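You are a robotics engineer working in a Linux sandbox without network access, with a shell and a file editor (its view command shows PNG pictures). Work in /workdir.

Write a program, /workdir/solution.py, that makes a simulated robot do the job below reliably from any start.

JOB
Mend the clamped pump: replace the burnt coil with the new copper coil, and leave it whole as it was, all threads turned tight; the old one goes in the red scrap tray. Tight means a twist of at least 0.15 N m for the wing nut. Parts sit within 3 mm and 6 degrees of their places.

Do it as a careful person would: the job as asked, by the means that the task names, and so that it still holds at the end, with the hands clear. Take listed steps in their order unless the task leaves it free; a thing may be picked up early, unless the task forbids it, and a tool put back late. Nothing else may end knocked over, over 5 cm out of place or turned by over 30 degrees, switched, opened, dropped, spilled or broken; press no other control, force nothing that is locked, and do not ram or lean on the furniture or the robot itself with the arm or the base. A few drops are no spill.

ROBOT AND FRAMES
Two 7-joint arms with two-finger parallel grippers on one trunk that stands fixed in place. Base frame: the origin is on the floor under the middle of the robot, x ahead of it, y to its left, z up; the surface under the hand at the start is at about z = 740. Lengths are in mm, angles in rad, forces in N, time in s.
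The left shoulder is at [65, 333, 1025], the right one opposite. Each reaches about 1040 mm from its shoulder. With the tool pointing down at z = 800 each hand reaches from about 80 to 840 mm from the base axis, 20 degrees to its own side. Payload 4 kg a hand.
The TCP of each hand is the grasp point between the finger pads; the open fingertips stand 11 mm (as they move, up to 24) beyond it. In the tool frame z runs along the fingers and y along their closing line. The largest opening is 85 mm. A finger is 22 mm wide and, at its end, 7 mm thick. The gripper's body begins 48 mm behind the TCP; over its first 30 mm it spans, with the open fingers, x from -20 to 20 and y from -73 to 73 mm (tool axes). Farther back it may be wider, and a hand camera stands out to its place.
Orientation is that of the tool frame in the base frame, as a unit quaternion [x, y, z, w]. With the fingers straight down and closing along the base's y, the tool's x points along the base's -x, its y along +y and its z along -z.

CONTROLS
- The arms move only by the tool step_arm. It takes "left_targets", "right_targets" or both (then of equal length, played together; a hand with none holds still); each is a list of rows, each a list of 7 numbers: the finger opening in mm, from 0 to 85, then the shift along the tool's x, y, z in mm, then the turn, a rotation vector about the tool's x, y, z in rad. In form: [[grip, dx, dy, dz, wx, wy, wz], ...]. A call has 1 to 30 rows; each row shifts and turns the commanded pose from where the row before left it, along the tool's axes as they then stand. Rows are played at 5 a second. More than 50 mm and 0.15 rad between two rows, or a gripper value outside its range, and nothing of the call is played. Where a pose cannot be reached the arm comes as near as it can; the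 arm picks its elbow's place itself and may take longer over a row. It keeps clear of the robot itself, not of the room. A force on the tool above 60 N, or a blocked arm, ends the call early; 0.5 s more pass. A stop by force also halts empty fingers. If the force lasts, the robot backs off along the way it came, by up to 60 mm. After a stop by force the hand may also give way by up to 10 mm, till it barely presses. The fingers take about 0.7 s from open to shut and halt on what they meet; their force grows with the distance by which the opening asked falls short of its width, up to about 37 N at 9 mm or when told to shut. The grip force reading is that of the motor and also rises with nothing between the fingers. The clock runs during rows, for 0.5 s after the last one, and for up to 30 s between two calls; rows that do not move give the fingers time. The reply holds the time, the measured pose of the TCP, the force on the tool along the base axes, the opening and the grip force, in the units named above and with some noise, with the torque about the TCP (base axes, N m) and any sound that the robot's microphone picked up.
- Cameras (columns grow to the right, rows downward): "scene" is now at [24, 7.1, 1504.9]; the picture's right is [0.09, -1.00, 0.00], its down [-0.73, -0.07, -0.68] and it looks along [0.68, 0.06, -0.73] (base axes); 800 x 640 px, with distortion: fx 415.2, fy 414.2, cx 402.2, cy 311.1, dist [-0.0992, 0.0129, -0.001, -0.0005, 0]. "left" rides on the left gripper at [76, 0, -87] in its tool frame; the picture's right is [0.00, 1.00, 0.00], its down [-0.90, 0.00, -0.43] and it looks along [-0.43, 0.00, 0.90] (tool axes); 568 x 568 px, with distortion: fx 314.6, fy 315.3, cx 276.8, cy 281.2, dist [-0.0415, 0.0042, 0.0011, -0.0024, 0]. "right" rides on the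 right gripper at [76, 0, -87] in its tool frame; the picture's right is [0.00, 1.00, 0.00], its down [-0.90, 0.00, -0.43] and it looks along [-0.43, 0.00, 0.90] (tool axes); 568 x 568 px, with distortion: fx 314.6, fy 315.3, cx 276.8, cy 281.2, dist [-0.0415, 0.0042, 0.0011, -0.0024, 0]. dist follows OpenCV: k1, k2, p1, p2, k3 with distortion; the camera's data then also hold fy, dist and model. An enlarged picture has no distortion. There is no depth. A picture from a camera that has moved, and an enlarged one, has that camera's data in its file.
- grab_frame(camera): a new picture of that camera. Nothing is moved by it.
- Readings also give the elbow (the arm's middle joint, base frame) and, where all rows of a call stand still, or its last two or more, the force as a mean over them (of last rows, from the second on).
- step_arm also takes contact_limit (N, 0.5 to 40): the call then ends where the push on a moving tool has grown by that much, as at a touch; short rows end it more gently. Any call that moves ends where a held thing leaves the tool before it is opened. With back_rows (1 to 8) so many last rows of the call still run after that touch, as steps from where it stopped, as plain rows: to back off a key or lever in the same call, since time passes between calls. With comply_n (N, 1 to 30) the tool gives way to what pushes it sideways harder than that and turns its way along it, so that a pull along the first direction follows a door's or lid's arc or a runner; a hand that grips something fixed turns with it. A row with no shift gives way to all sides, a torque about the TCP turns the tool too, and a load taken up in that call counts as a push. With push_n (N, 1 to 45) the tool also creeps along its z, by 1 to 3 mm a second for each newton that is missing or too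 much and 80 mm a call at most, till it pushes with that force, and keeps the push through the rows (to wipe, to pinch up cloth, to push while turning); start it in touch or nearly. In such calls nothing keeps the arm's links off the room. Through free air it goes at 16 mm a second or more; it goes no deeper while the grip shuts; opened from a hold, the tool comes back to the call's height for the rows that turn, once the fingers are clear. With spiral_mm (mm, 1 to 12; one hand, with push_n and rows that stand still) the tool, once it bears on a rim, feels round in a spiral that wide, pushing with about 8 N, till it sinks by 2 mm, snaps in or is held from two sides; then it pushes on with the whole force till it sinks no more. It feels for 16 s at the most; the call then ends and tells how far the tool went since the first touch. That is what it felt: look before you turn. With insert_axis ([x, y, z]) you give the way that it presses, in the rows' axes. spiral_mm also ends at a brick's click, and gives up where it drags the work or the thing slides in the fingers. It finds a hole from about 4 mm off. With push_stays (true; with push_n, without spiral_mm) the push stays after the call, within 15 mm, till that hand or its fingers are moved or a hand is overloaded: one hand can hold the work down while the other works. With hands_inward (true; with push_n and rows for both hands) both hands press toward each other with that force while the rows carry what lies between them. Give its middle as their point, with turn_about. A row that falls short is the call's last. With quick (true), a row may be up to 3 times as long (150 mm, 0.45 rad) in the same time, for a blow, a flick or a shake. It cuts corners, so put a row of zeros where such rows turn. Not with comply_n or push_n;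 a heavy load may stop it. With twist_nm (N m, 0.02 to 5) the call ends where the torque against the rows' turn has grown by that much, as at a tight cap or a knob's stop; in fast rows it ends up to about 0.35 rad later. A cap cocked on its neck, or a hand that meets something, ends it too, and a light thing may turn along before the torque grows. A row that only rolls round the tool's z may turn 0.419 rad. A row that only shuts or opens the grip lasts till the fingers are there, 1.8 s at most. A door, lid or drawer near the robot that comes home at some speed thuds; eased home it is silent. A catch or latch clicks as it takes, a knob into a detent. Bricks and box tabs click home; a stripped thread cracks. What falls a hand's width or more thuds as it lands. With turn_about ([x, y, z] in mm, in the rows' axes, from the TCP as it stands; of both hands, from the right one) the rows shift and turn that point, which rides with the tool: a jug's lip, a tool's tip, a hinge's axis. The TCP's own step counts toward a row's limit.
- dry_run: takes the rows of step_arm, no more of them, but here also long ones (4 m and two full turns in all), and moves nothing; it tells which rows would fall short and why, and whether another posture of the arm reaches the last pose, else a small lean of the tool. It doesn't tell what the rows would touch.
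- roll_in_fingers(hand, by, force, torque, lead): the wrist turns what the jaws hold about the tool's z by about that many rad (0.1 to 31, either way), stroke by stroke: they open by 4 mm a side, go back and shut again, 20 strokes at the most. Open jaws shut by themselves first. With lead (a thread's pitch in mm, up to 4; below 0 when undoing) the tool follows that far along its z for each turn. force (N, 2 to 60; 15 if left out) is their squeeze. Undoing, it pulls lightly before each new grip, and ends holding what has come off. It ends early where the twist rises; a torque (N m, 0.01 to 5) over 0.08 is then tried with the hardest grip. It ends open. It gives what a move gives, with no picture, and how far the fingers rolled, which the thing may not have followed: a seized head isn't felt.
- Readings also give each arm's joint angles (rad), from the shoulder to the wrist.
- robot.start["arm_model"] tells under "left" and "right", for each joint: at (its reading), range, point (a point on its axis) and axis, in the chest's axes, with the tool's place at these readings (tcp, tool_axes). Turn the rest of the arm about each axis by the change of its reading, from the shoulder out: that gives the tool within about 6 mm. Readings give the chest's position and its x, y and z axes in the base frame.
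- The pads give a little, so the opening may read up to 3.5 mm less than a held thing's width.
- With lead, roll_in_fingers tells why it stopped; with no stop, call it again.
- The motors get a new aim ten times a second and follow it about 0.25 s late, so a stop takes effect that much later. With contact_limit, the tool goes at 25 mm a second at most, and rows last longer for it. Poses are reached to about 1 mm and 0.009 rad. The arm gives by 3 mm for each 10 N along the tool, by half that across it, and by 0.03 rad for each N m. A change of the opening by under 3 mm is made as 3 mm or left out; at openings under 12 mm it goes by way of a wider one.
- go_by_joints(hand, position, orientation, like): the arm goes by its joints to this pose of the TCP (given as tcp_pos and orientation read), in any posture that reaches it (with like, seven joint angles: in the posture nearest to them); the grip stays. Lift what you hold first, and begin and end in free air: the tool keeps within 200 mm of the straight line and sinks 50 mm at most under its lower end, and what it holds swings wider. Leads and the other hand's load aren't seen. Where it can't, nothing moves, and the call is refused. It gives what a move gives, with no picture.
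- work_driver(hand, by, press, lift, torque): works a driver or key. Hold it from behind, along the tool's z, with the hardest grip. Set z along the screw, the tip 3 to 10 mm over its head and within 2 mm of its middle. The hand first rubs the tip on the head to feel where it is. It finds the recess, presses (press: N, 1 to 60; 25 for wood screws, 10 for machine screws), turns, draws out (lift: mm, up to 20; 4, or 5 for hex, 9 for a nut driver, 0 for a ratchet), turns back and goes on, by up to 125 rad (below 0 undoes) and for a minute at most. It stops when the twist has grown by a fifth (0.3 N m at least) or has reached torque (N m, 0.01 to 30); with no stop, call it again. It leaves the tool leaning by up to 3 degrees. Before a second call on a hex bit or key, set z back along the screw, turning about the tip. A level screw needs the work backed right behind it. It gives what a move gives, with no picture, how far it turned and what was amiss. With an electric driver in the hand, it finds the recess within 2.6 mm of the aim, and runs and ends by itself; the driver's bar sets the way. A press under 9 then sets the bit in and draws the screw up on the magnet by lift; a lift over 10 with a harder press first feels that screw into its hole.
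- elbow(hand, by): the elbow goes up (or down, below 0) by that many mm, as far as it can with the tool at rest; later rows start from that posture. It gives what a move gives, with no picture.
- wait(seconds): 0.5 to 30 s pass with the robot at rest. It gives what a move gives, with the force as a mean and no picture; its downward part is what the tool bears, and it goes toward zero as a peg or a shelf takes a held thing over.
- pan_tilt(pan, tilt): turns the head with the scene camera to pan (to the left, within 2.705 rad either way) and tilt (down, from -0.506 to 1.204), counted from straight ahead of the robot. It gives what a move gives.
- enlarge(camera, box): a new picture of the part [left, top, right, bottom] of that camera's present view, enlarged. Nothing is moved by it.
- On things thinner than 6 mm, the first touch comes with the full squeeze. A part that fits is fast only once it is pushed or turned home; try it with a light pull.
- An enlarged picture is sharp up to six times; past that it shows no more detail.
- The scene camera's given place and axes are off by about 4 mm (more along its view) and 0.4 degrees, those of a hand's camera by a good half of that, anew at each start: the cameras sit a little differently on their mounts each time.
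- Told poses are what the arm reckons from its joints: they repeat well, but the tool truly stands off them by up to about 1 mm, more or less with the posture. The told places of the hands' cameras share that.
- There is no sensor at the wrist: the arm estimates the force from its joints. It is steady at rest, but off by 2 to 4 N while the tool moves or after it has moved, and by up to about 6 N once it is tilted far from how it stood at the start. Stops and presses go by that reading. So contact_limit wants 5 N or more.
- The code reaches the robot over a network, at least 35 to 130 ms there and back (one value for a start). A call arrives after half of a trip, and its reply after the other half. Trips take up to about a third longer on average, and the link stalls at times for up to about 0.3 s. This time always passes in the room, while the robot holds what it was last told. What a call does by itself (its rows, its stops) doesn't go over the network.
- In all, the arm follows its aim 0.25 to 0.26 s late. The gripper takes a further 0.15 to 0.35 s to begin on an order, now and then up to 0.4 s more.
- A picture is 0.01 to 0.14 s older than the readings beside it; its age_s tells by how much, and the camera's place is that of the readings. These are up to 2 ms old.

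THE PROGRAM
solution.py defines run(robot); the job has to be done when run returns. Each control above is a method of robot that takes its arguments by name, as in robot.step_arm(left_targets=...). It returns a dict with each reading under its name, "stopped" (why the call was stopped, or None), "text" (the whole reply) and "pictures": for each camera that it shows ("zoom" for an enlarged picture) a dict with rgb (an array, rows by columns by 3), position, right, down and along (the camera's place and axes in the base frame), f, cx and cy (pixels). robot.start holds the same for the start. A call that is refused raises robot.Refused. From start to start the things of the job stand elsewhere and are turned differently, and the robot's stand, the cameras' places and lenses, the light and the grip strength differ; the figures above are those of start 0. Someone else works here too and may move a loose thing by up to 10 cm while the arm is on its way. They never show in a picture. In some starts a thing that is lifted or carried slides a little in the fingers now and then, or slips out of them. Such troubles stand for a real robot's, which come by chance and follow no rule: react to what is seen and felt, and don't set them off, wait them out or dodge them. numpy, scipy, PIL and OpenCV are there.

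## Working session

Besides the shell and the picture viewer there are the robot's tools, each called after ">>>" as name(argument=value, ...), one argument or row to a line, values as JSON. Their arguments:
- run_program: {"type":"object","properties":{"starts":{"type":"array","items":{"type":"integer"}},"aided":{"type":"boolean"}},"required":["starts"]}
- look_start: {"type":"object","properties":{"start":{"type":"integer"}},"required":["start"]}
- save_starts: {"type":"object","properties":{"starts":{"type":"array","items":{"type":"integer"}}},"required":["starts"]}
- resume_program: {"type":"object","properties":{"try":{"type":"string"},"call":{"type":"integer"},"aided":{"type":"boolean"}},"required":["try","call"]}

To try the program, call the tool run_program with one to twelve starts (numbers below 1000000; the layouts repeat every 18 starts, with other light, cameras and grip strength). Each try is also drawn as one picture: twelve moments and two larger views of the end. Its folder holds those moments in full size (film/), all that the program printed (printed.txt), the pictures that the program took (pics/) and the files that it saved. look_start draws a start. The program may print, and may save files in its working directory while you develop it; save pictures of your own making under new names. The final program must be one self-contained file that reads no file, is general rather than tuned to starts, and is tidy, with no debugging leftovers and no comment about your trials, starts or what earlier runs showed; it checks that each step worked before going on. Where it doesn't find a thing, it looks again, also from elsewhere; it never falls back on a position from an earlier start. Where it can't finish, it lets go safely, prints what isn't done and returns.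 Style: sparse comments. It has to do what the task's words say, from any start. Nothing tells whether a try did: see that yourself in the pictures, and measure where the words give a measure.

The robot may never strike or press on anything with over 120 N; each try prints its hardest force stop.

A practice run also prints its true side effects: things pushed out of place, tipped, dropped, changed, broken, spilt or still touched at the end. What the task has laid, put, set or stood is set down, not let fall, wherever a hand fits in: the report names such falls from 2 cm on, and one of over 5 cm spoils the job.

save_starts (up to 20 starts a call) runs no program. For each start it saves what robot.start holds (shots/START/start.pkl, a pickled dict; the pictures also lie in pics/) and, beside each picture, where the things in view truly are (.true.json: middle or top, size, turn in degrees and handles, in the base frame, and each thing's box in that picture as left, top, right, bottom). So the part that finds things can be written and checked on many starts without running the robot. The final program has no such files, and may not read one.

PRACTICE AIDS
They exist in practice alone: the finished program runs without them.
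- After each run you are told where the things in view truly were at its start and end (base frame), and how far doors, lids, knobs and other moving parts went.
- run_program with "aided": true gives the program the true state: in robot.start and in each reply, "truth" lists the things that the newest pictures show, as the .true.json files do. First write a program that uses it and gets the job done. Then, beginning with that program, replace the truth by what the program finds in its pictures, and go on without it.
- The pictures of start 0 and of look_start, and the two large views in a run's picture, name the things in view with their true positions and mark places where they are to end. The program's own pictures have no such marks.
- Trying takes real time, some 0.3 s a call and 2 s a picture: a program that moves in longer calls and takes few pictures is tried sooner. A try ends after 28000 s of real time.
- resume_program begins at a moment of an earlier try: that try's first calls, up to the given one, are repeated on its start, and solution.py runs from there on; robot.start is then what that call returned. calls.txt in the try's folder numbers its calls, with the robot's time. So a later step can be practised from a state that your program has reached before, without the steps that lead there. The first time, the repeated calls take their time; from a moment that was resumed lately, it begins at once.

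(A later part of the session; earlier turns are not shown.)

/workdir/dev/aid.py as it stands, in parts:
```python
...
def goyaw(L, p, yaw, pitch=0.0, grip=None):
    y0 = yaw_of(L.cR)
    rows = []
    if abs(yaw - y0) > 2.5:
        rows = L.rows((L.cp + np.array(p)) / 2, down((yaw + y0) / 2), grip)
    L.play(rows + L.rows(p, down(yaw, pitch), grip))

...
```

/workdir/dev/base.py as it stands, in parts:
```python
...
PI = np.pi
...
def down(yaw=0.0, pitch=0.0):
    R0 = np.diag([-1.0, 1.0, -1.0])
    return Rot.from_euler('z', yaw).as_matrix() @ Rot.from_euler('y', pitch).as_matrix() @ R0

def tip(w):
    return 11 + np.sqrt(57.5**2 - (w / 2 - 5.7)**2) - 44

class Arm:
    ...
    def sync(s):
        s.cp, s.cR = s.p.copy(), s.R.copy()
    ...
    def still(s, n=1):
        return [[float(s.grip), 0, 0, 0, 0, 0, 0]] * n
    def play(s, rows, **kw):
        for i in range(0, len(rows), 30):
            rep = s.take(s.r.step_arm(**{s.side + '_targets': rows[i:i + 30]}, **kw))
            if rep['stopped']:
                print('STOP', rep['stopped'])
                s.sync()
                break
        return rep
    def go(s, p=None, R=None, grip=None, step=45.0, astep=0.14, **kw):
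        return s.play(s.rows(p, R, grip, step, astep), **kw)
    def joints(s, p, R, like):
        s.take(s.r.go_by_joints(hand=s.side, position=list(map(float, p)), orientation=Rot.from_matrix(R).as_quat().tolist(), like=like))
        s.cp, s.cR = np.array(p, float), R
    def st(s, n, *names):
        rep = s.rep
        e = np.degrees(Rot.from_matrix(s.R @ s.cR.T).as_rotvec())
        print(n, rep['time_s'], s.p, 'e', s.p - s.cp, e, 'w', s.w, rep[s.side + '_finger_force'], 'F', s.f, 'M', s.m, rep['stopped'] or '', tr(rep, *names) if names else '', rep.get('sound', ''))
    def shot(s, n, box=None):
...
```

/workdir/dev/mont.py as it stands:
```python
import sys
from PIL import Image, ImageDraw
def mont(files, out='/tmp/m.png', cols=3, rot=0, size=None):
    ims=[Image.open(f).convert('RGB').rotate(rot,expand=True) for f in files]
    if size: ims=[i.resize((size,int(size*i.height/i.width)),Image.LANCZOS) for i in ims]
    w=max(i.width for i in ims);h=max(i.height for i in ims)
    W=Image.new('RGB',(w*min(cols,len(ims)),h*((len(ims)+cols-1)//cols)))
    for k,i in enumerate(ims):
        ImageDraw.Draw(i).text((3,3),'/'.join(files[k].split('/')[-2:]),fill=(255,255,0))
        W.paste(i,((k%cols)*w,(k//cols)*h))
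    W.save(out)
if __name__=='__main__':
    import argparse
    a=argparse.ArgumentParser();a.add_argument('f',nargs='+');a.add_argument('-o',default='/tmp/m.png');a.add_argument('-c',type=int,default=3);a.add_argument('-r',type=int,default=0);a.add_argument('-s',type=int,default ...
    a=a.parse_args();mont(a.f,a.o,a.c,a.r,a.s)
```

```bash
cd /workdir/runs/005_start9; grep -v "^\[{" printed.txt | cut -c1-175 | head -70; python3 ../../dev/mont.py B0.png B1.png B3.png C0.png C1.png C3.png D1.png E1.png E3.png
```

```text
above 168.5 [560.5 260.2 782. ] e [0.5 0.2 0.5] [-0.   -0.16  0.16] w 3.2 30.6 F [-0.1 -1.5  1. ] M [ 0.19 -0.26  0.01]  [(560.0, 259.0, 756.0, 0.0, 0), (668.0, 47.0, 867.0, -
STOP stopped in row 6 (left hand): the force on the tool changed by as much as was asked; the commanded pose now lies on the row's line, as far along as the tool got
touch 170.3 [560.7 259.8 775. ] e [0. 0. 0.] [0. 0. 0.] w 3.2 30.3 F [-0.3  0.1  1.9] M [ 0.03 -0.23  0.03] stopped in row 6 (left hand): the force on the tool changed by as m
open 172.3 [559.8 259.9 775. ] e [-0.9  0.1  0. ] [0. 0. 0.] w 20.0 0.1 F [-0.5 -0.2  1.6] M [ 0.08 -0.25  0.06]  [(561.0, 258.0, 749.0, 0.0, 0), (668.0, 47.0, 867.0, -90.0, 0
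up 173.6 [559.7 260.  844.2] e [-1.   0.2 -0.8] [0. 0. 0.] w 20.0 0.0 F [-1.   0.8 -0.4] M [-0.19 -0.47  0.03]  [(561.0, 258.0, 749.0, 0.0, 0), (668.0, 47.0, 867.0, -90.0, 0)]
pull 301.5 [668.1  47.6 898.6] e [ 0.1   0.6  -1.65] [-0.   -0.16  0.  ] w 3.2 30.6 F [ 0.3  0.8 -4.2] M [-0.15 -0.18 -0.04]  [(561.0, 258.0, 749.0, 0.0, 0), (668.0, 47.0, 872
pull 315.5 [668.1  48.1 899. ] e [ 0.1   1.1  -1.75] [ 0.16 -0.    0.32] w 3.2 30.9 F [-0.4  2.7 -3.3] M [ 0.08 -0.28 -0.12]  [(561.0, 258.0, 749.0, 0.0, 0), (668.0, 47.0, 873
pull 327.7 [668.4  47.3 902.9] e [0.4  0.3  1.65] [-0.16 -0.16  0.  ] w 3.2 30.1 F [-1.3 -1.6 -1.7] M [ 0.25 -0.5   0.07]  [(561.0, 258.0, 749.0, 0.0, 0), (668.0, 46.0, 876.0,
above 335.6 [561.  310.2 783.7] e [1.  0.2 2.2] [-0.   -0.16 -0.16] w 3.2 30.4 F [-0.9 -0.6  0. ] M [ 0.17 -0.17 -0.13]  [(561.0, 258.0, 749.0, 0.0, 0), (561.0, 309.0, 757.0, 
STOP stopped in row 6 (left hand): the force on the tool changed by as much as was asked; the commanded pose now lies on the row's line, as far along as the tool got
touch 337.5 [560.3 310.5 776. ] e [0. 0. 0.] [0. 0. 0.] w 3.2 30.5 F [-0.7  0.1  1.1] M [ 0.04 -0.31 -0.08] stopped in row 6 (left hand): the force on the tool changed by as m
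open 338.6 [560.3 310.5 776.1] e [0.  0.  0.1] [0. 0. 0.] w 20.0 0.0 F [-0.5  0.   0.5] M [ 0.03 -0.31 -0.08]  [(561.0, 258.0, 749.0, 0.0, 0), (561.0, 309.0, 749.0, 0.0, 0)] 
up 340.2 [560.4 310.2 846.1] e [ 0.1 -0.3  0.1] [ 0.    0.   -0.16] w 20.0 0.1 F [ 0.1  0.9 -0.6] M [-0.21 -0.13 -0.08]  [(561.0, 258.0, 749.0, 0.0, 0), (561.0, 309.0, 749.0, 
down 380.7 [668.3 100.5 902.4] e [0.3 0.5 0.5] [ 0.16  0.   -0.  ] w 49.9 0.0 F [-0.2  0.5  0.6] M [ 0.08 -0.17 -0.15]  [(654.0, 100.0, 875.0, -90.0, 0)] 
grip 382.5 [668.   99.6 903. ] e [ 0.  -0.4  1.1] [ 0.16  0.   -0.  ] w 28.0 34.6 F [-0.6  1.3  0.1] M [ 0.01 -0.15 -0.12]  [(654.0, 100.0, 875.0, -90.0, 0)] 
lift 385.1 [668.3  99.8 943. ] e [ 0.3 -0.2  1.1] [-0.   -0.16 -0.  ] w 28.0 34.8 F [-2.   0.1 -1.2] M [-0.01 -0.49 -0.01]  [(654.0, 100.0, 915.0, -91.0, 0)] 
above 391.6 [441.  230.2 799.1] e [1.  0.2 1.2] [-0.   -0.16  0.16] w 28.0 34.9 F [-0.2 -0.1  0.6] M [ 0.12 -0.21 -0.04]  [(428.0, 230.0, 771.0, -91.0, 0)] 
STOP stopped in row 6 (left hand): the force on the tool changed by as much as was asked; the commanded pose now lies on the row's line, as far along as the tool got
touch 393.3 [440.9 230.1 791.2] e [0. 0. 0.] [0. 0. 0.] w 28.0 34.4 F [-1.4  0.9  2.6] M [-0.14 -0.41 -0.06] stopped in row 6 (left hand): the force on the tool changed by as 
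open 394.5 [440.9 230.1 791.2] e [0. 0. 0.] [0. 0. 0.] w 49.6 0.1 F [-1.2  0.8  2.4] M [-0.14 -0.4  -0.06]  [(428.0, 230.0, 763.0, -91.0, 0)] 
up 396.1 [441.  230.3 861.5] e [0.1 0.2 0.3] [0. 0. 0.] w 49.6 0.2 F [-1.5  0.  -1.4] M [ 0.06 -0.43  0.11]  [(428.0, 230.0, 763.0, -91.0, 0)] 
down 430.5 [667.6  99.9 852.3] e [-0.4 -0.1 -1.7] [-0.08  0.08 -0.16] w 75.2 0.1 F [-0.9  0.2  1.4] M [-0.05 -0.32 -0.15]  [(668.0, 100.0, 833.0, -90.0, 0)] 
grip 432.3 [667.7 100.  852.4] e [-0.3  0.  -1.6] [-0.16  0.   -0.16] w 56.0 34.9 F [-1.1  0.2  1.4] M [-0.06 -0.33 -0.16]  [(668.0, 100.0, 833.0, -90.0, 0)] 
lift 436.6 [667.8 100.  923.4] e [-0.2  0.  -0.6] [-0.16  0.   -0.16] w 56.0 34.7 F [-0.4  1.4 -1.9] M [-0.26 -0.15 -0.05]  [(668.0, 100.0, 903.0, -90.0, 0)] 
above 442.6 [329.  229.4 788.2] e [-1.  -0.6 -0.8] [-0.08  0.08 -0.16] w 56.0 34.7 F [-0.5  0.8  0.6] M [-0.11 -0.09 -0.05]  [(330.0, 229.0, 768.0, -90.0, 0)] 
STOP stopped in row 6 (left hand): the force on the tool changed by as much as was asked; the commanded pose now lies on the row's line, as far along as the tool got
touch 444.4 [329.5 229.2 779.8] e [0. 0. 0.] [0. 0. 0.] w 56.0 34.8 F [-0.2  1.2  0.8] M [-0.21 -0.27 -0.06] stopped in row 6 (left hand): the force on the tool changed by as 
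open 445.6 [329.5 229.2 779.8] e [0. 0. 0.] [0. 0. 0.] w 75.5 0.1 F [-0.1  1.4  0.7] M [-0.19 -0.26 -0.05]  [(331.0, 229.0, 760.0, -90.0, 0)] 
up 447.1 [329.5 229.1 850.2] e [ 0.  -0.1  0.4] [0. 0. 0.] w 75.5 0.2 F [ 0.3 -0.1 -1.6] M [-0.1  -0.1  -0.16]  [(331.0, 229.0, 760.0, -90.0, 0)] 
down 485.1 [668.1 102.4 825.8] e [ 0.1   2.4  -0.14] [-0.    0.16  0.16] w 60.5 0.1 F [-1.1  0.1  1.1] M [ 0.02 -0.28  0.  ]  [(668.0, 100.0, 807.0, -90.0, 0)] 
grip 487.2 [668.1 102.3 826.2] e [0.1  2.3  0.26] [-0.    0.16  0.16] w 33.9 35.0 F [-1.   0.1  1.1] M [ 0.01 -0.28 -0.01]  [(669.0, 100.0, 807.0, -90.0, 0)] 
lift 491.9 [668.2 101.7 906.3] e [0.2  1.7  0.36] [-0.  0. -0.] w 33.9 34.4 F [-0.7  0.  -1. ] M [-0.17 -0.34 -0.19]  [(668.0, 99.0, 887.0, -90.0, 0)] 
above 497.4 [439.6 380.9 772.6] e [-0.4   0.9   0.66] [0.24 0.08 0.16] w 33.9 34.6 F [-2.4  1.7  1. ] M [-0.22 -0.42 -0.08]  [(441.0, 379.0, 753.0, -90.0, 0)] 
STOP stopped in row 6 (left hand): the force on the tool changed by as much as was asked; the commanded pose now lies on the row's line, as far along as the tool got
touch 499.1 [439.8 381.1 764.7] e [0. 0. 0.] [0. 0. 0.] w 33.9 33.9 F [-0.9  1.1  2.4] M [-0.07 -0.26 -0.07] stopped in row 6 (left hand): the force on the tool changed by as 
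open 500.5 [439.8 381.1 764.8] e [0.  0.  0.1] [0. 0. 0.] w 60.0 0.1 F [-0.9  1.1  2. ] M [-0.04 -0.26 -0.06]  [(441.0, 379.0, 744.0, -90.0, 0)] 
up 501.9 [439.1 381.7 834.8] e [-0.7  0.6  0.1] [ 0.   -0.16 -0.  ] w 60.0 0.1 F [ 0.6 -0.1 -1.1] M [-0.05 -0.05 -0.04]  [(441.0, 379.0, 744.0, -90.0, 0)] 
down 539.2 [668.1  79.5 808.6] e [0.1  0.5  0.66] [ 0.08 -0.41 -0.16] w 60.0 0.1 F [0.4 0.7 0.2] M [-0.01 -0.22 -0.02]  [(668.0, 79.0, 783.0, -90.0, 0)] 
grip 541.2 [668.1  79.6 808.6] e [0.1  0.6  0.66] [ 0.08 -0.41 -0.16] w 38.1 34.5 F [0.4 0.6 0.2] M [-0.05 -0.18  0.  ]  [(668.0, 79.0, 783.0, -90.0, 0)] 
lift 545.9 [667.1  79.5 888.5] e [-0.9   0.5   0.56] [-0.   -0.32 -0.16] w 38.1 34.4 F [-0.9  0.9 -1.6] M [-0.07 -0.23  0.  ]  [(668.0, 79.0, 863.0, -90.0, 0)] 
above 551.2 [399.4 -19.2 790.5] e [-0.6   0.8  -1.44] [ 0.08 -0.41 -0.16] w 38.1 34.5 F [-1.9  2.3 -0.5] M [-0.4  -0.5  -0.19]  [(400.0, -20.0, 765.0, -90.0, 0)] 
STOP stopped in row 6 (left hand): the force on the tool changed by as much as was asked; the commanded pose now lies on the row's line, as far along as the tool got
touch 552.9 [399.6 -19.2 784.6] e [0. 0. 0.] [0. 0. 0.] w 38.1 34.6 F [-0.8  1.7  1.5] M [-0.35 -0.28 -0.08] stopped in row 6 (left hand): the force on the tool changed by as 
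open 554.3 [399.6 -19.2 784.6] e [0. 0. 0.] [0. 0. 0.] w 60.8 0.1 F [-0.9  1.7  1.5] M [-0.34 -0.29 -0.08]  [(400.0, -20.0, 759.0, -90.0, 0)] 
up 555.8 [399.9 -18.9 855. ] e [0.3 0.3 0.4] [0. 0. 0.] w 60.8 0.1 F [-0.5  1.2 -0.9] M [-0.08 -0.24 -0.13]  [(400.0, -20.0, 759.0, -90.0, 0)] 
```

View /tmp/m.png

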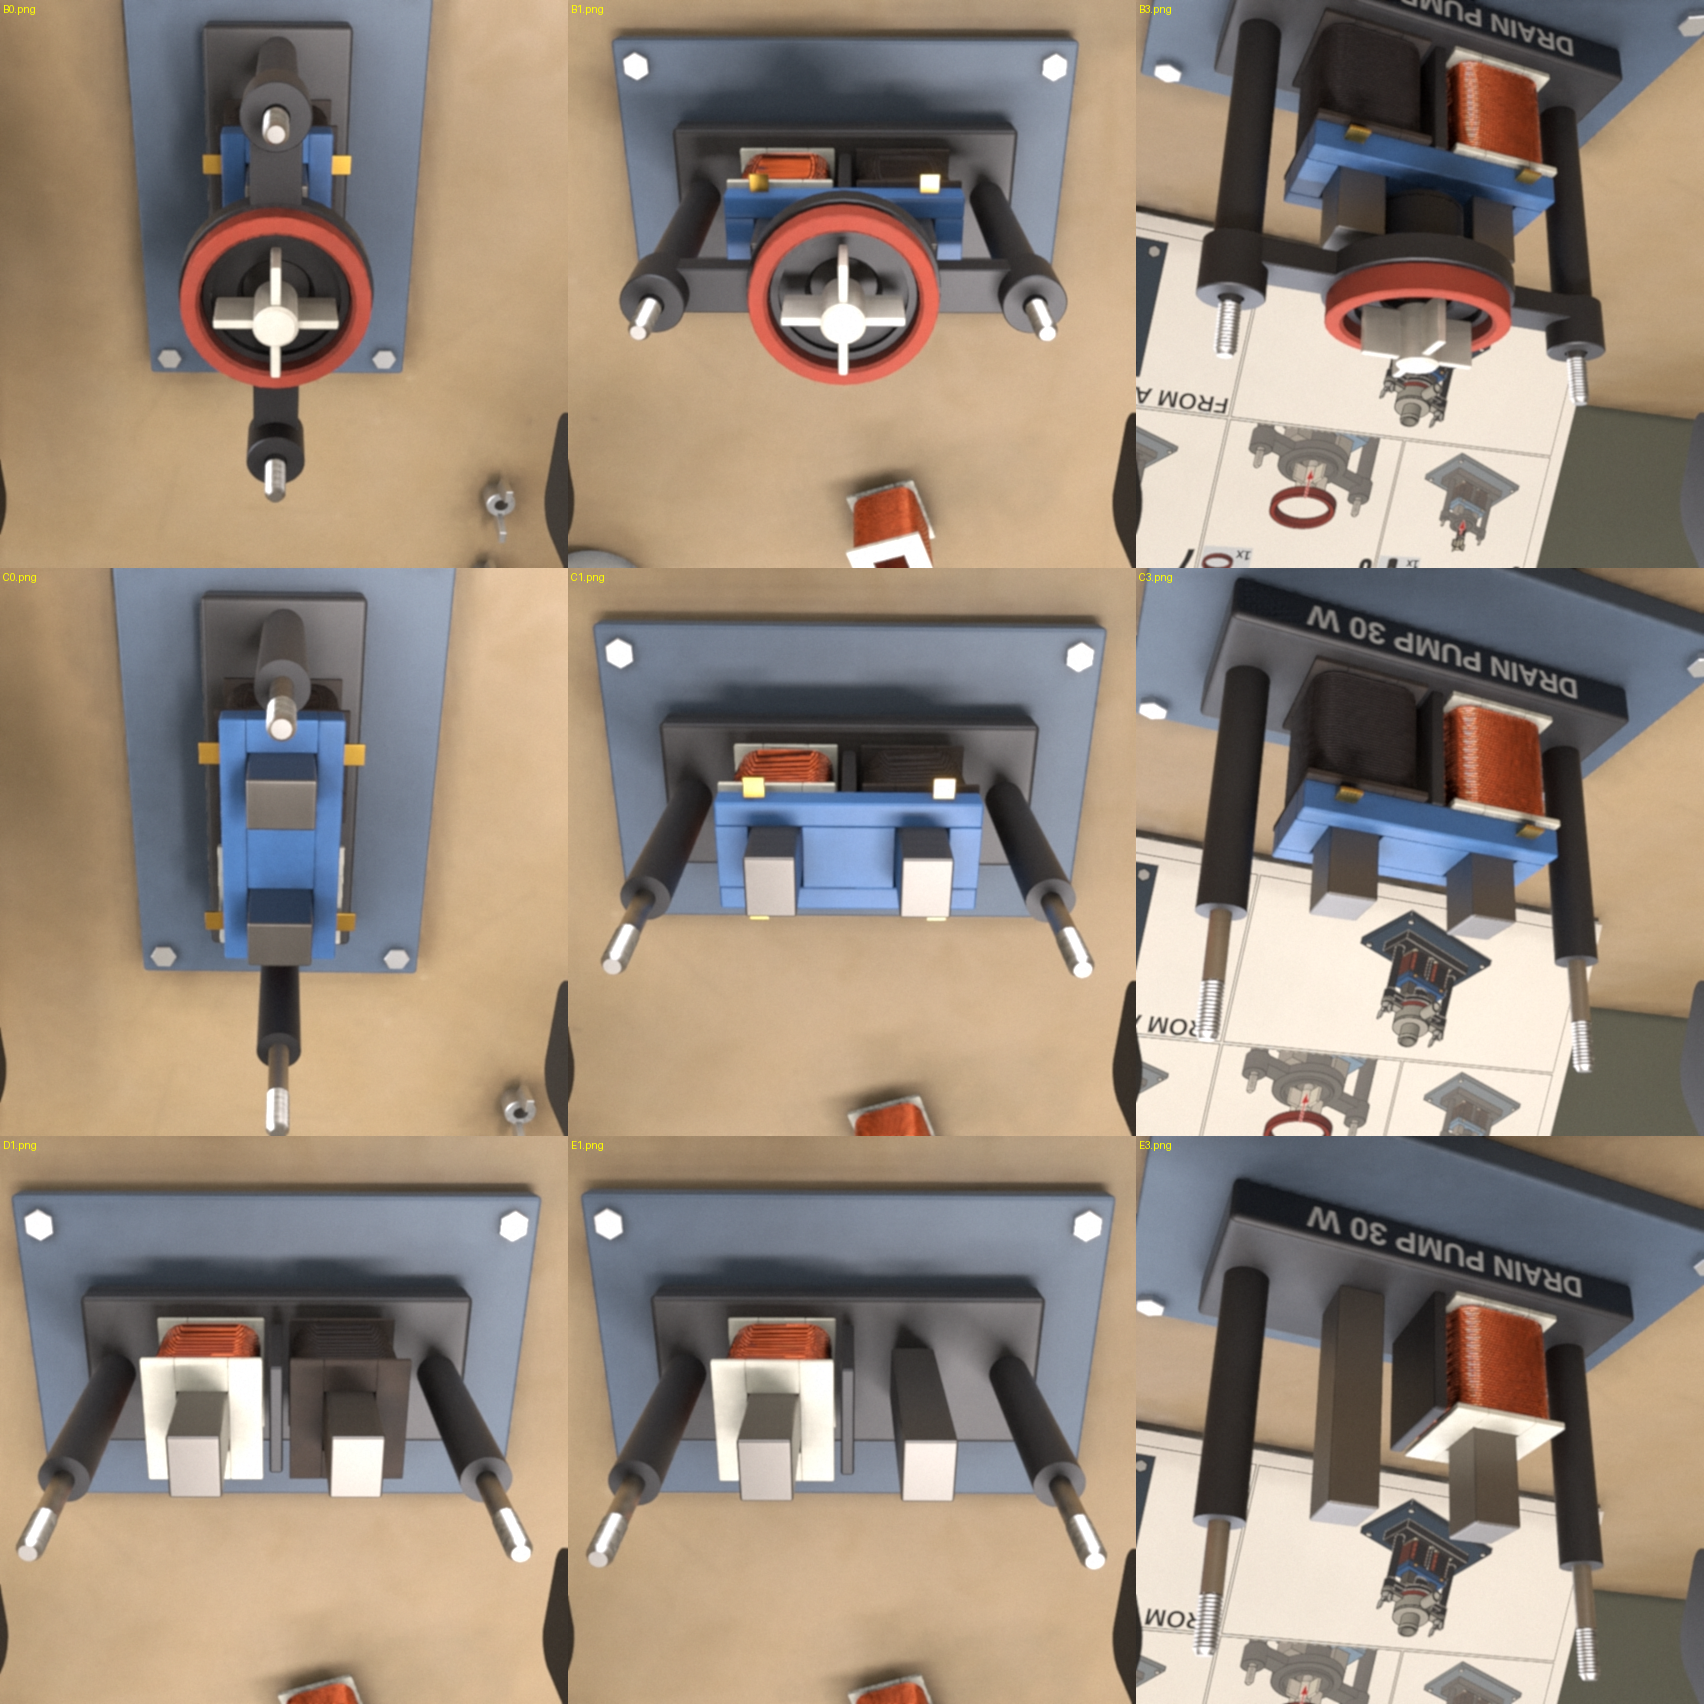

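```bash
cd /workdir/runs/005_start9; python3 ../../dev/mont.py vol_lift.png rot_lift.png ter_lift.png bur_lift.png -c 4 -s 500; python3 ../../dev/mont.py cov0.png cov2.png hou0.png hou2.png bri1.png bri2.png new1.png new2.png bur1.png nut0.png nut1.png nut2.png -c 4 -s 420 -o /tmp/m2.png
```

```text
(no output)
```

View /tmp/m.png

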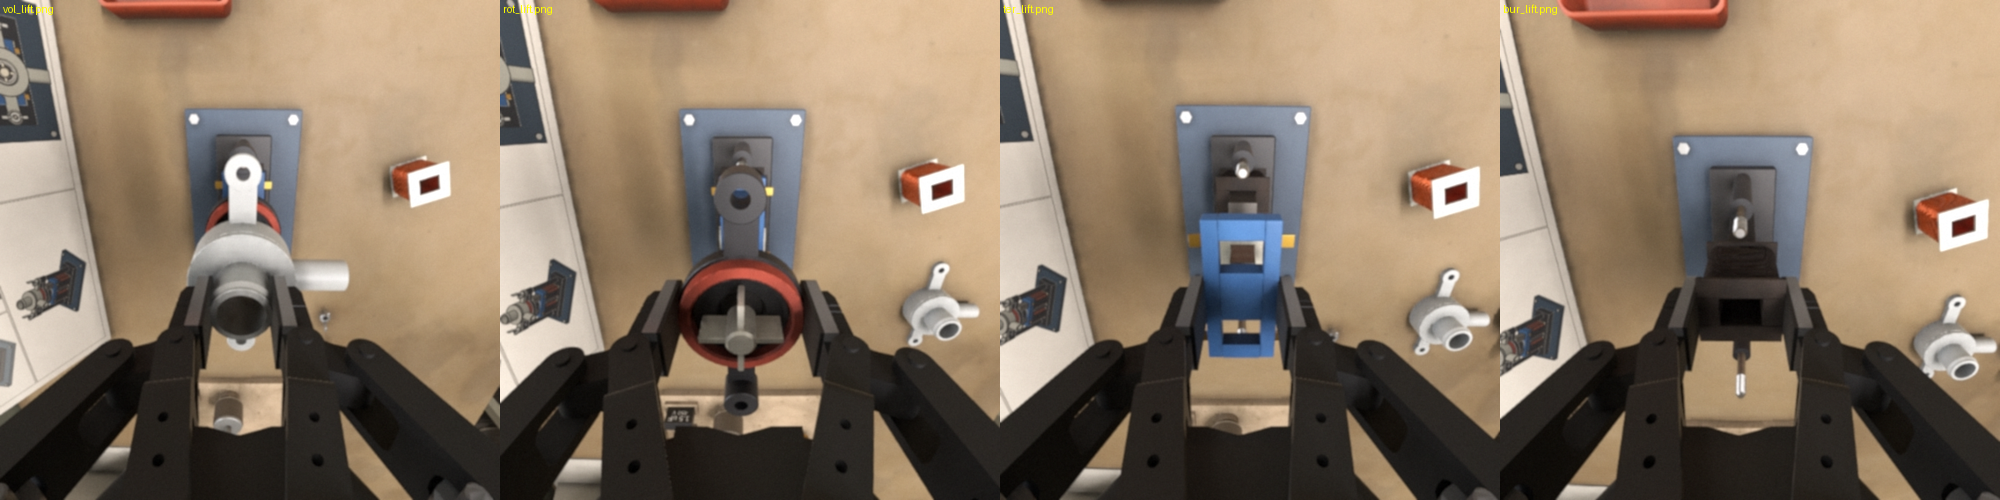

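View /tmp/m2.png

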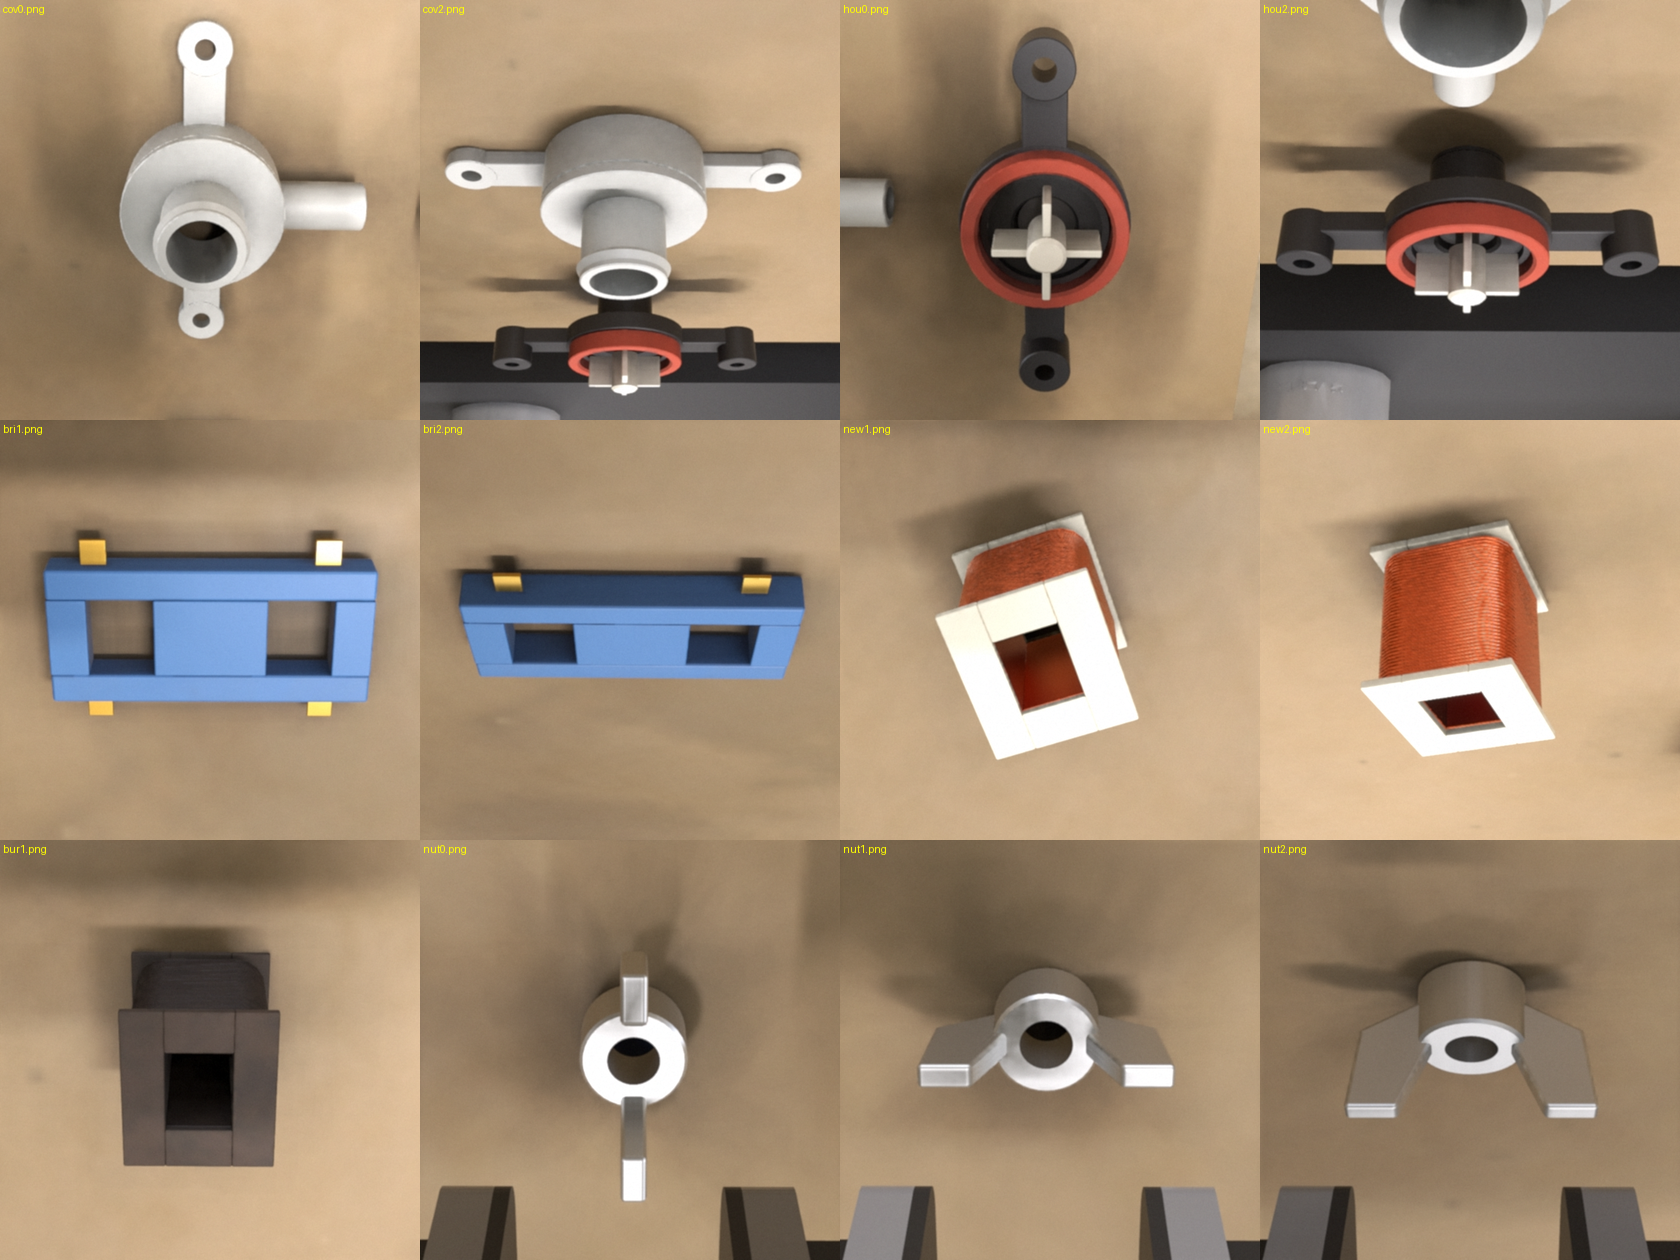

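```bash
cd /workdir; tail -3 runs/005_start9/calls.txt; cat > dev/e5.py <<'EOF'
def insert(L, xy, ztcp, height, name, opening, off=(0, 0)):
    L.go([L.cp[0], L.cp[1], 970], step=20)
    goyaw(L, [xy[0], xy[1], 970], PI / 2)
    L.go([xy[0] + off[0], xy[1] + off[1], ztcp + height + 5], step=20)
    L.play(L.still(2)); L.st('above', name); L.shot(name[:3] + '_ab', [140, 150, 410, 420])
    L.go([L.cp[0], L.cp[1], ztcp - 3], step=3, contact_limit=6); L.st('touch', name)
    if L.p[2] > ztcp + 3:
        rep = L.play(L.still(5), push_n=6, spiral_mm=4); L.sync(); L.st('spiral', name); print([l for l in rep['text'].split('\n') if not l.startswith(('left_', 'right_', 'chest', 'head'))])
        L.go([L.cp[0], L.cp[1], ztcp - 3], step=3, contact_limit=6); L.st('touch', name)
    L.go(grip=opening); L.st('open', name)
    L.go([L.cp[0], L.cp[1], 960], step=20); L.st('up', name)

def pick2(L, xy, ztip, yaw, opening, width, name):
    L.go([L.cp[0], L.cp[1], max(L.cp[2], 950)])
    goyaw(L, [xy[0], xy[1], 950], yaw, grip=opening)
    L.go([xy[0], xy[1], ztip + tip(width)], step=25)
    L.play(L.still(2)); L.st('down', name)
    L.shot(name[:3] + '_pre')
    L.go(grip=0); L.st('grip', name)

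def run(robot):
    L = Arm(robot, 'left')
    P = np.array([668., 100., 740.])
    L.go(L.cp + [0, 0, 120])
    L.joints([500, 100, 1000], down(PI/2), [0.3, 0.7, 0, 1.1, 0, 1.3, 1.2])
    pick2(L, [493, 77], 761, PI / 2 + np.radians(19), 60, 38, 'new copper coil')
    insert(L, P[:2] + [0, -21], 785 + tip(38), 68, 'new copper coil', 60)
    pick2(L, [440, 380], 741.5, PI / 2, 60, 34, 'terminal bridge')
    insert(L, P[:2], 803.5 + tip(34), 30, 'terminal bridge', 60)
    pick2(L, [330, 229], 761, PI / 2, 75, 56, 'rotor housing')
    insert(L, P[:2], 834 + tip(56), 32, 'rotor housing', 75)
    pick2(L, [441, 230], 766, PI / 2, 50, 28, 'volute cover')
    insert(L, P[:2], 878 + tip(28), 16, 'volute cover', 50)
    pick2(L, [560.5, 259], 749.5, 1.5 * PI, 20, 3, 'wing nut')
    L.go([L.cp[0], L.cp[1], 950], step=20)
    L.go([668, 153.5, 950]); L.go([668, 153.5, 905], step=10); L.play(L.still(2)); L.st('above', 'wing nut')
    L.shot('nut_ab', [220, 230, 340, 350])
    L.go([668, 153.5, 890], step=1.5, contact_limit=5); L.st('touch', 'wing nut')
    L.shot('nut_touch', [220, 230, 340, 350])
EOF
cat dev/base.py dev/aid.py dev/e5.py > solution.py
```

```text
411 685.5 s step_arm
412 686.5 s step_arm
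413 686.6 s enlarge
```

>>> resume_program(
  try="005_start9",
  call=316,
  aided=true,
)

```text
start 9: the program ran to its end; ended at 707 s after 77 calls; force stops 0; side effects: pump nut is still touched; picture: runs/006_start9/film.png
truly, at the start (base frame, mm): copper coil middle [668.0, 121.0, 783.0], turned -90.0 degrees; new copper coil middle [493.0, 77.0, 759.0], turned -71.0 degrees; terminal bridge middle [668.0, 100.0, 807.0], turned -90.0 degrees; rotor housing middle [668.0, 100.0, 833.0], turned -90.0 degrees; seal ring middle [668.0, 100.0, 848.0], turned -90.0 degrees; volute cover middle [654.0, 100.0, 875.0], turned -90.0 degrees; wing nut middle [668.0, 153.0, 867.0], turned -90.0 degrees; wing nut middle [668.0, 47.0, 867.0], turned -90.0 degrees; burnt coil middle [668.0, 79.0, 783.0], turned -90.0 degrees; red scrap tray top [728.0, -120.0, 744.0], turned -90.0 degrees; thumb nut middle [576.0, 473.0, 759.0], turned -90.0 degrees; rotor middle [688.0, 410.0, 824.0], turned -90.0 degrees; thumb nut middle [576.0, 523.0, 759.0], turned -90.0 degrees; spinner cap middle [631.0, 515.0, 763.0], turned -90.0 degrees; link plug middle [688.0, 465.0, 766.0], turned -90.0 degrees
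truly, at the end (base frame, mm): copper coil middle [668.0, 121.0, 783.0], turned -90.0 degrees; new copper coil middle [493.0, 78.0, 759.0], turned -71.0 degrees; terminal bridge middle [667.0, 100.0, 807.0], turned -90.0 degrees; rotor housing middle [669.0, 100.0, 833.0], turned -90.0 degrees; seal ring middle [669.0, 100.0, 848.0], turned -90.0 degrees; volute cover middle [654.0, 99.0, 875.0], turned -90.0 degrees; wing nut middle [668.0, 153.0, 875.0], turned 0.0 degrees; wing nut middle [561.0, 309.0, 749.0], turned 0.0 degrees; burnt coil middle [401.0, -20.0, 759.0], turned -90.0 degrees; red scrap tray top [728.0, -120.0, 744.0], turned -90.0 degrees; pump leaflet middle [936.0, 84.0, 873.0], turned -93.0 degrees; rotor middle [688.0, 410.0, 824.0], turned -90.0 degrees; fan capacitor middle [756.0, 403.0, 767.0], turned -90.0 degrees; red scrap tray middle [728.0, -120.0, 757.0], turned -90.0 degrees; yellow wound pole middle [756.0, 455.0, 777.0], turned -90.0 degrees; link plug middle [688.0, 465.0, 766.0], turned -90.0 degrees
ol got
touch 677.2 [667.6 100.3 917.9] e [0. 0. 0.] [0. 0. 0.] w 28.0 34.8 F [-1.2  0.6  2.2] M [-0.14 -0.32 -0.04] stopped in row 4 (left hand): the force on the tool changed by as much as was asked; the commanded pose now lies on the row's line, as far along as the tool got [(654.0, 101.0, 891.0, -93.0, 0)] 
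STOP stopped in row 5 (left hand): it sank and bears again, or is held from two sides; the commanded pose is now the measured one
spiral 682.1 [667.6  99.5 902.2] e [0. 0. 0.] [0. 0. 0.] w 28.0 34.8 F [-1.2  0.8  2.1] M [-0.15 -0.44 -0.03] stopped in row 5 (left hand): it sank and bears again, or is held from two sides; the commanded pose is now the measured one [(654.0, 99.0, 875.0, -90.0, 0)] 
['time_s: 682.1', "left joints allow a turn about the tool's z of: [2.269, -4.538]", 'the left tool went since the first touch: [-0.1, -0.8, -15.8]', 'stopped in row 5 (left hand): it sank and bears again, or is held from two sides; the commanded pose is now the measured one']
touch 683.1 [667.6  99.5 902.2] e [0.  0.  3.3] [0. 0. 0.] w 28.0 35.1 F [-2.1  1.1  6. ] M [-0.11 -0.37 -0.04]  [(654.0, 99.0, 875.0, -90.0, 0)] 
open 684.7 [667.5  99.6 902.1] e [-0.1  0.1  3.2] [0. 0. 0.] w 49.6 0.0 F [-1.2  0.4  1.8] M [-0.14 -0.46 -0.02]  [(654.0, 99.0, 875.0, -90.0, 0)] 
up 686.1 [667.1  99.1 959.5] e [-0.5 -0.4 -0.5] [ 0.    0.   -0.08] w 49.6 0.1 F [-0.1  0.2 -0.5] M [-0.04 -0.14  0.01]  [(654.0, 99.0, 875.0, -90.0, 0)] 
down 696.2 [560.9 259.  773.2] e [ 0.4   0.   -0.65] [ 0.   -0.16  0.08] w 19.5 0.1 F [-1.7 -0.2  1.4] M [-0.05 -0.38 -0.07]  [(561.0, 258.0, 749.0, 0.0, 0), (561.0, 309.0, 749.0, 0.0, 0)] 
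grip 697.5 [560.9 259.  773.2] e [ 0.4   0.   -0.65] [ 0.   -0.16  0.08] w 3.2 30.0 F [-1.6 -0.2  1.4] M [-0.03 -0.37 -0.07]  [(562.0, 258.0, 749.0, 0.0, 1), (561.0, 309.0, 749.0, 0.0, 0)] 
above 704.5 [668.4 154.4 905.2] e [0.4 0.9 0.2] [-0.08 -0.24  0.08] w 3.2 30.2 F [0.1 1.8 1.4] M [-0.34 -0.14  0.03]  [(669.0, 154.0, 881.0, 0.0, 1), (561.0, 309.0, 749.0, 0.0, 0)] 
STOP stopped in row 8 (left hand): the force on the tool changed by as much as was asked; the commanded pose now lies on the row's line, as far along as the tool got
touch 706.9 [668.1 153.9 899. ] e [0. 0. 0.] [0. 0. 0.] w 3.2 29.8 F [-0.8  0.6  0.6] M [-0.07 -0.27  0.06] stopped in row 8 (left hand): the force on the tool changed by as much as was asked; the commanded pose now lies on the row's line, as far along as the tool got [(668.0, 153.0, 875.0, 0.0, 0), (561.0, 309.0, 749.0, 0.0, 0)]
```

```bash
cd /workdir/runs/006_start9; sed -e 's/stopped in row[^[]*//' printed.txt | grep -v ^STOP| cut -c1-190 | head -32; tail -2 calls.txt
```

```text
down 568.7 [493.3  77.2 783.3] e [ 0.3   0.2  -0.64] [ 0.05 -0.32  0.22] w 60.5 0.0 F [-0.7 -0.6  1.5] M [ 0.12 -0.13  0.04]  [(493.0, 77.0, 759.0, -71.0, 0)] 
grip 570.7 [493.1  77.3 783.7] e [ 0.1   0.3  -0.24] [0.16 0.03 0.12] w 38.1 34.5 F [-0.6 -0.8  1.6] M [ 0.07 -0.01 -0.05]  [(493.0, 77.0, 759.0, -71.0, 0)] 
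above 577.2 [668.5  79.  881.7] e [0.5  0.   0.76] [ 0.   -0.16  0.  ] w 0.0 26.6 F [-1.   0.9 -0.6] M [-0.26 -0.3  -0.14]  [(493.0, 78.0, 759.0, -71.0, 0)] 
touch 580.4 [667.9  78.9 853.2] e [0. 0. 0.] [0. 0. 0.] w 0.0 26.5 F [-0.9  1.5  1.9] M [-0.04 -0.1   0.04] [(493.0, 78.0, 759.0, -71.0, 0)] 
spiral 597.6 [665.3  75.6 853.1] e [0. 0. 0.] [0. 0. 0.] w 0.0 26.8 F [3.7 2.4 7.1] M [-0.06 -0.13 -0.08]  [(493.0, 78.0, 759.0, -71.0, 0)] 
['time_s: 597.6', "left joints allow a turn about the tool's z of: [2.269, -4.538]", 'the left tool went since the first touch: [-2.7, -3.3, 0.0]']
touch 598.8 [664.3  75.5 853.2] e [0. 0. 0.] [0. 0. 0.] w 0.0 26.9 F [1.  0.  0.9] M [ 0.12 -0.03 -0.09] [(493.0, 78.0, 759.0, -71.0, 0)] 
open 600.3 [662.5  75.5 853. ] e [-1.8  0.  -0.2] [0.16 0.16 0.  ] w 60.5 0.0 F [0.3 0.  1.5] M [ 0.02 -0.05 -0.13]  [(493.0, 78.0, 759.0, -71.0, 0)] 
up 602.1 [662.6  75.1 959.4] e [-1.7 -0.4 -0.6] [-0.    0.16 -0.  ] w 60.5 0.0 F [ 0.   1.5 -2.2] M [-0.18 -0.26 -0.11]  [(493.0, 78.0, 759.0, -71.0, 0)] 
down 608.6 [437.8 379.4 766.4] e [-2.2  -0.6   1.52] [0.08 0.41 0.16] w 60.5 0.1 F [-1.  -1.6  0.6] M [ 0.26 -0.37 -0.05]  [(442.0, 379.0, 744.0, -90.0, 0)] 
grip 609.9 [437.9 379.4 766.4] e [-2.1  -0.6   1.52] [0.08 0.41 0.16] w 33.9 34.9 F [-1.4 -1.5  3.1] M [ 0.27 -0.36 -0.05]  [(439.0, 379.0, 744.0, -90.0, 0)] 
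above 618.0 [665.5  99.8 861.1] e [-2.5  -0.2  -0.78] [0.08 0.41 0.  ] w 33.9 34.6 F [-1.7 -0.2 -0.9] M [-0.01 -0.39 -0.16]  [(666.0, 99.0, 840.0, -90.0, 0)] 
touch 619.5 [666.1  99.4 856.2] e [0. 0. 0.] [0. 0. 0.] w 33.9 35.3 F [-1.4 -0.6  2.2] M [ 0.04 -0.25 -0.09] [(666.0, 99.0, 834.0, -90.0, 0)] 
spiral 631.8 [667.  100.3 828.3] e [0. 0. 0.] [0. 0. 0.] w 33.9 34.1 F [-0.1  0.4  2.6] M [-0.14 -0.33 -0.02] [(667.0, 100.0, 807.0, -90.0, 0)] 
['time_s: 631.8', "left joints allow a turn about the tool's z of: [2.269, -4.712]", 'the left tool went since the first touch: [-0.1, 0.5, 0.1]', '
touch 632.8 [667.  100.2 828.2] e [ 0.   -0.1   4.32] [-0.   -0.    0.16] w 33.9 34.7 F [-2.4  1.4  7.7] M [-0.11 -0.22  0.01]  [(667.0, 100.0, 807.0, -90.0, 0)] 
open 634.4 [667.  100.3 828.2] e [0.   0.   4.32] [-0.08  0.08  0.  ] w 60.0 0.0 F [-1.2  0.7  1.7] M [-0.14 -0.32  0.02]  [(667.0, 100.0, 807.0, -90.0, 0)] 
up 636.5 [666.4 100.8 959.8] e [-0.6  0.5 -0.2] [0. 0. 0.] w 60.0 0.0 F [0.2 1.4 1. ] M [-0.29 -0.16  0.02]  [(667.0, 100.0, 807.0, -90.0, 0)] 
down 642.8 [329.8 228.5 781. ] e [-0.2 -0.5  0. ] [ 0.24 -0.08  0.16] w 74.9 0.0 F [-0.1  0.   2.4] M [ 0.05 -0.01 -0.13]  [(330.0, 230.0, 760.0, -90.0, 0)] 
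grip 645.0 [330.2 228.6 781.3] e [ 0.2 -0.4  0.3] [-0.16  0.    0.16] w 56.0 34.5 F [-0.3  0.5  0.7] M [ 0.06 -0.06 -0.15]  [(331.0, 230.0, 760.0, -90.0, 0)] 
above 653.9 [668.9 100.9 891.5] e [0.9 0.9 0.5] [-0.16  0.    0.16] w 56.0 34.8 F [-1.1  0.2 -0.5] M [-0.02 -0.28 -0.03]  [(669.0, 102.0, 870.0, -90.0, 0)] 
touch 657.7 [668.3  99.6 854.1] e [0. 0. 0.] [0. 0. 0.] w 56.0 35.0 F [-0.5 -0.2  1.5] M [-0.15 -0.03 -0.08] [(669.0, 100.0, 833.0, -90.0, 0)] 
open 658.9 [668.5 100.7 854. ] e [ 0.2  1.1 -0.1] [0. 0. 0.] w 74.9 0.0 F [0.1 0.  0.5] M [ 0.05 -0.01 -0.06]  [(669.0, 100.0, 833.0, -90.0, 0)] 
up 660.6 [668.2 100.2 960. ] e [-0.1  0.6  0. ] [0. 0. 0.] w 74.9 0.1 F [-0.7  0.8 -0.5] M [-0.22 -0.14 -0.01]  [(669.0, 100.0, 833.0, -90.0, 0)] 
down 666.4 [441.  230.5 790.2] e [0.  0.5 0.3] [0.41 0.08 0.  ] w 49.9 0.2 F [-1.2  0.4  2. ] M [ 0.04 -0.29  0.04]  [(427.0, 231.0, 763.0, -93.0, 0)] 
grip 668.2 [441.1 230.5 790.3] e [0.1 0.5 0.4] [0.41 0.08 0.  ] w 28.0 34.7 F [-1.   0.2  2.3] M [ 0.07 -0.26  0.03]  [(428.0, 231.0, 763.0, -93.0, 0)] 
above 675.7 [667.4 100.4 922.8] e [-0.6  0.4 -0.1] [0.49 0.16 0.  ] w 28.0 34.9 F [-1.6  0.8  0.7] M [-0.25 -0.39 -0.13]  [(654.0, 101.0, 896.0, -93.0, 0)] 
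touch 677.2 [667.6 100.3 917.9] e [0. 0. 0.] [0. 0. 0.] w 28.0 34.8 F [-1.2  0.6  2.2] M [-0.14 -0.32 -0.04] [(654.0, 101.0, 891.0, -93.0, 0)] 
spiral 682.1 [667.6  99.5 902.2] e [0. 0. 0.] [0. 0. 0.] w 28.0 34.8 F [-1.2  0.8  2.1] M [-0.15 -0.44 -0.03] [(654.0, 99.0, 875.0, -90.0, 0)] 
['time_s: 682.1', "left joints allow a turn about the tool's z of: [2.269, -4.538]", 'the left tool went since the first touch: [-0.1, -0.8, -15.8]', '
touch 683.1 [667.6  99.5 902.2] e [0.  0.  3.3] [0. 0. 0.] w 28.0 35.1 F [-2.1  1.1  6. ] M [-0.11 -0.37 -0.04]  [(654.0, 99.0, 875.0, -90.0, 0)] 
open 684.7 [667.5  99.6 902.1] e [-0.1  0.1  3.2] [0. 0. 0.] w 49.6 0.0 F [-1.2  0.4  1.8] M [-0.14 -0.46 -0.02]  [(654.0, 99.0, 875.0, -90.0, 0)] 
392 706.9 s step_arm
393 707.0 s enlarge
```

```bash
cd /workdir/runs/006_start9; head -8 printed.txt | cut -c1-330; sed -n '316,330p' calls.txt; grep -a "^STOP" printed.txt | cut -c1-200 | sort | uniq -c
```

```text
down 568.7 [493.3  77.2 783.3] e [ 0.3   0.2  -0.64] [ 0.05 -0.32  0.22] w 60.5 0.0 F [-0.7 -0.6  1.5] M [ 0.12 -0.13  0.04]  [(493.0, 77.0, 759.0, -71.0, 0)] 
grip 570.7 [493.1  77.3 783.7] e [ 0.1   0.3  -0.24] [0.16 0.03 0.12] w 38.1 34.5 F [-0.6 -0.8  1.6] M [ 0.07 -0.01 -0.05]  [(493.0, 77.0, 759.0, -71.0, 0)] 
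STOP stopped in row 10 (left hand): the held thing left the tool; the commanded pose is now the measured one
above 577.2 [668.5  79.  881.7] e [0.5  0.   0.76] [ 0.   -0.16  0.  ] w 0.0 26.6 F [-1.   0.9 -0.6] M [-0.26 -0.3  -0.14]  [(493.0, 78.0, 759.0, -71.0, 0)] 
STOP stopped in row 12 (left hand): the force on the tool changed by as much as was asked; the commanded pose now lies on the row's line, as far along as the tool got
touch 580.4 [667.9  78.9 853.2] e [0. 0. 0.] [0. 0. 0.] w 0.0 26.5 F [-0.9  1.5  1.9] M [-0.04 -0.1   0.04] stopped in row 12 (left hand): the force on the tool changed by as much as was asked; the commanded pose now lies on the row's line, as far along as the tool got [(493.0, 78.0, 759.0, -71.0, 0)] 
spiral 597.6 [665.3  75.6 853.1] e [0. 0. 0.] [0. 0. 0.] w 0.0 26.8 F [3.7 2.4 7.1] M [-0.06 -0.13 -0.08]  [(493.0, 78.0, 759.0, -71.0, 0)] 
['time_s: 597.6', "left joints allow a turn about the tool's z of: [2.269, -4.538]", 'the left tool went since the first touch: [-2.7, -3.3, 0.0]']
316 560.5 s step_arm
317 561.6 s step_arm
318 563.7 s go_by_joints
319 564.5 s step_arm
320 565.7 s step_arm
321 567.7 s step_arm
322 568.7 s step_arm
323 568.8 s grab_frame
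324 570.7 s step_arm
325 573.2 s step_arm
326 574.7 s step_arm
327 576.3 s step_arm
328 577.2 s step_arm
329 577.3 s enlarge
330 580.4 s step_arm
      1 STOP stopped in row 10 (left hand): the held thing left the tool; the commanded pose is now the measured one
      1 STOP stopped in row 12 (left hand): the force on the tool changed by as much as was asked; the commanded pose now lies on the row's line, as far along as the tool got
      1 STOP stopped in row 14 (left hand): the force on the tool changed by as much as was asked; the commanded pose now lies on the row's line, as far along as the tool got
      1 STOP stopped in row 3 (left hand): the force on the tool changed by as much as was asked; the commanded pose now lies on the row's line, as far along as the tool got
      2 STOP stopped in row 4 (left hand): the force on the tool changed by as much as was asked; the commanded pose now lies on the row's line, as far along as the tool got
      2 STOP stopped in row 5 (left hand): it sank and bears again, or is held from two sides; the commanded pose is now the measured one
      1 STOP stopped in row 8 (left hand): the force on the tool changed by as much as was asked; the commanded pose now lies on the row's line, as far along as the tool got
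```

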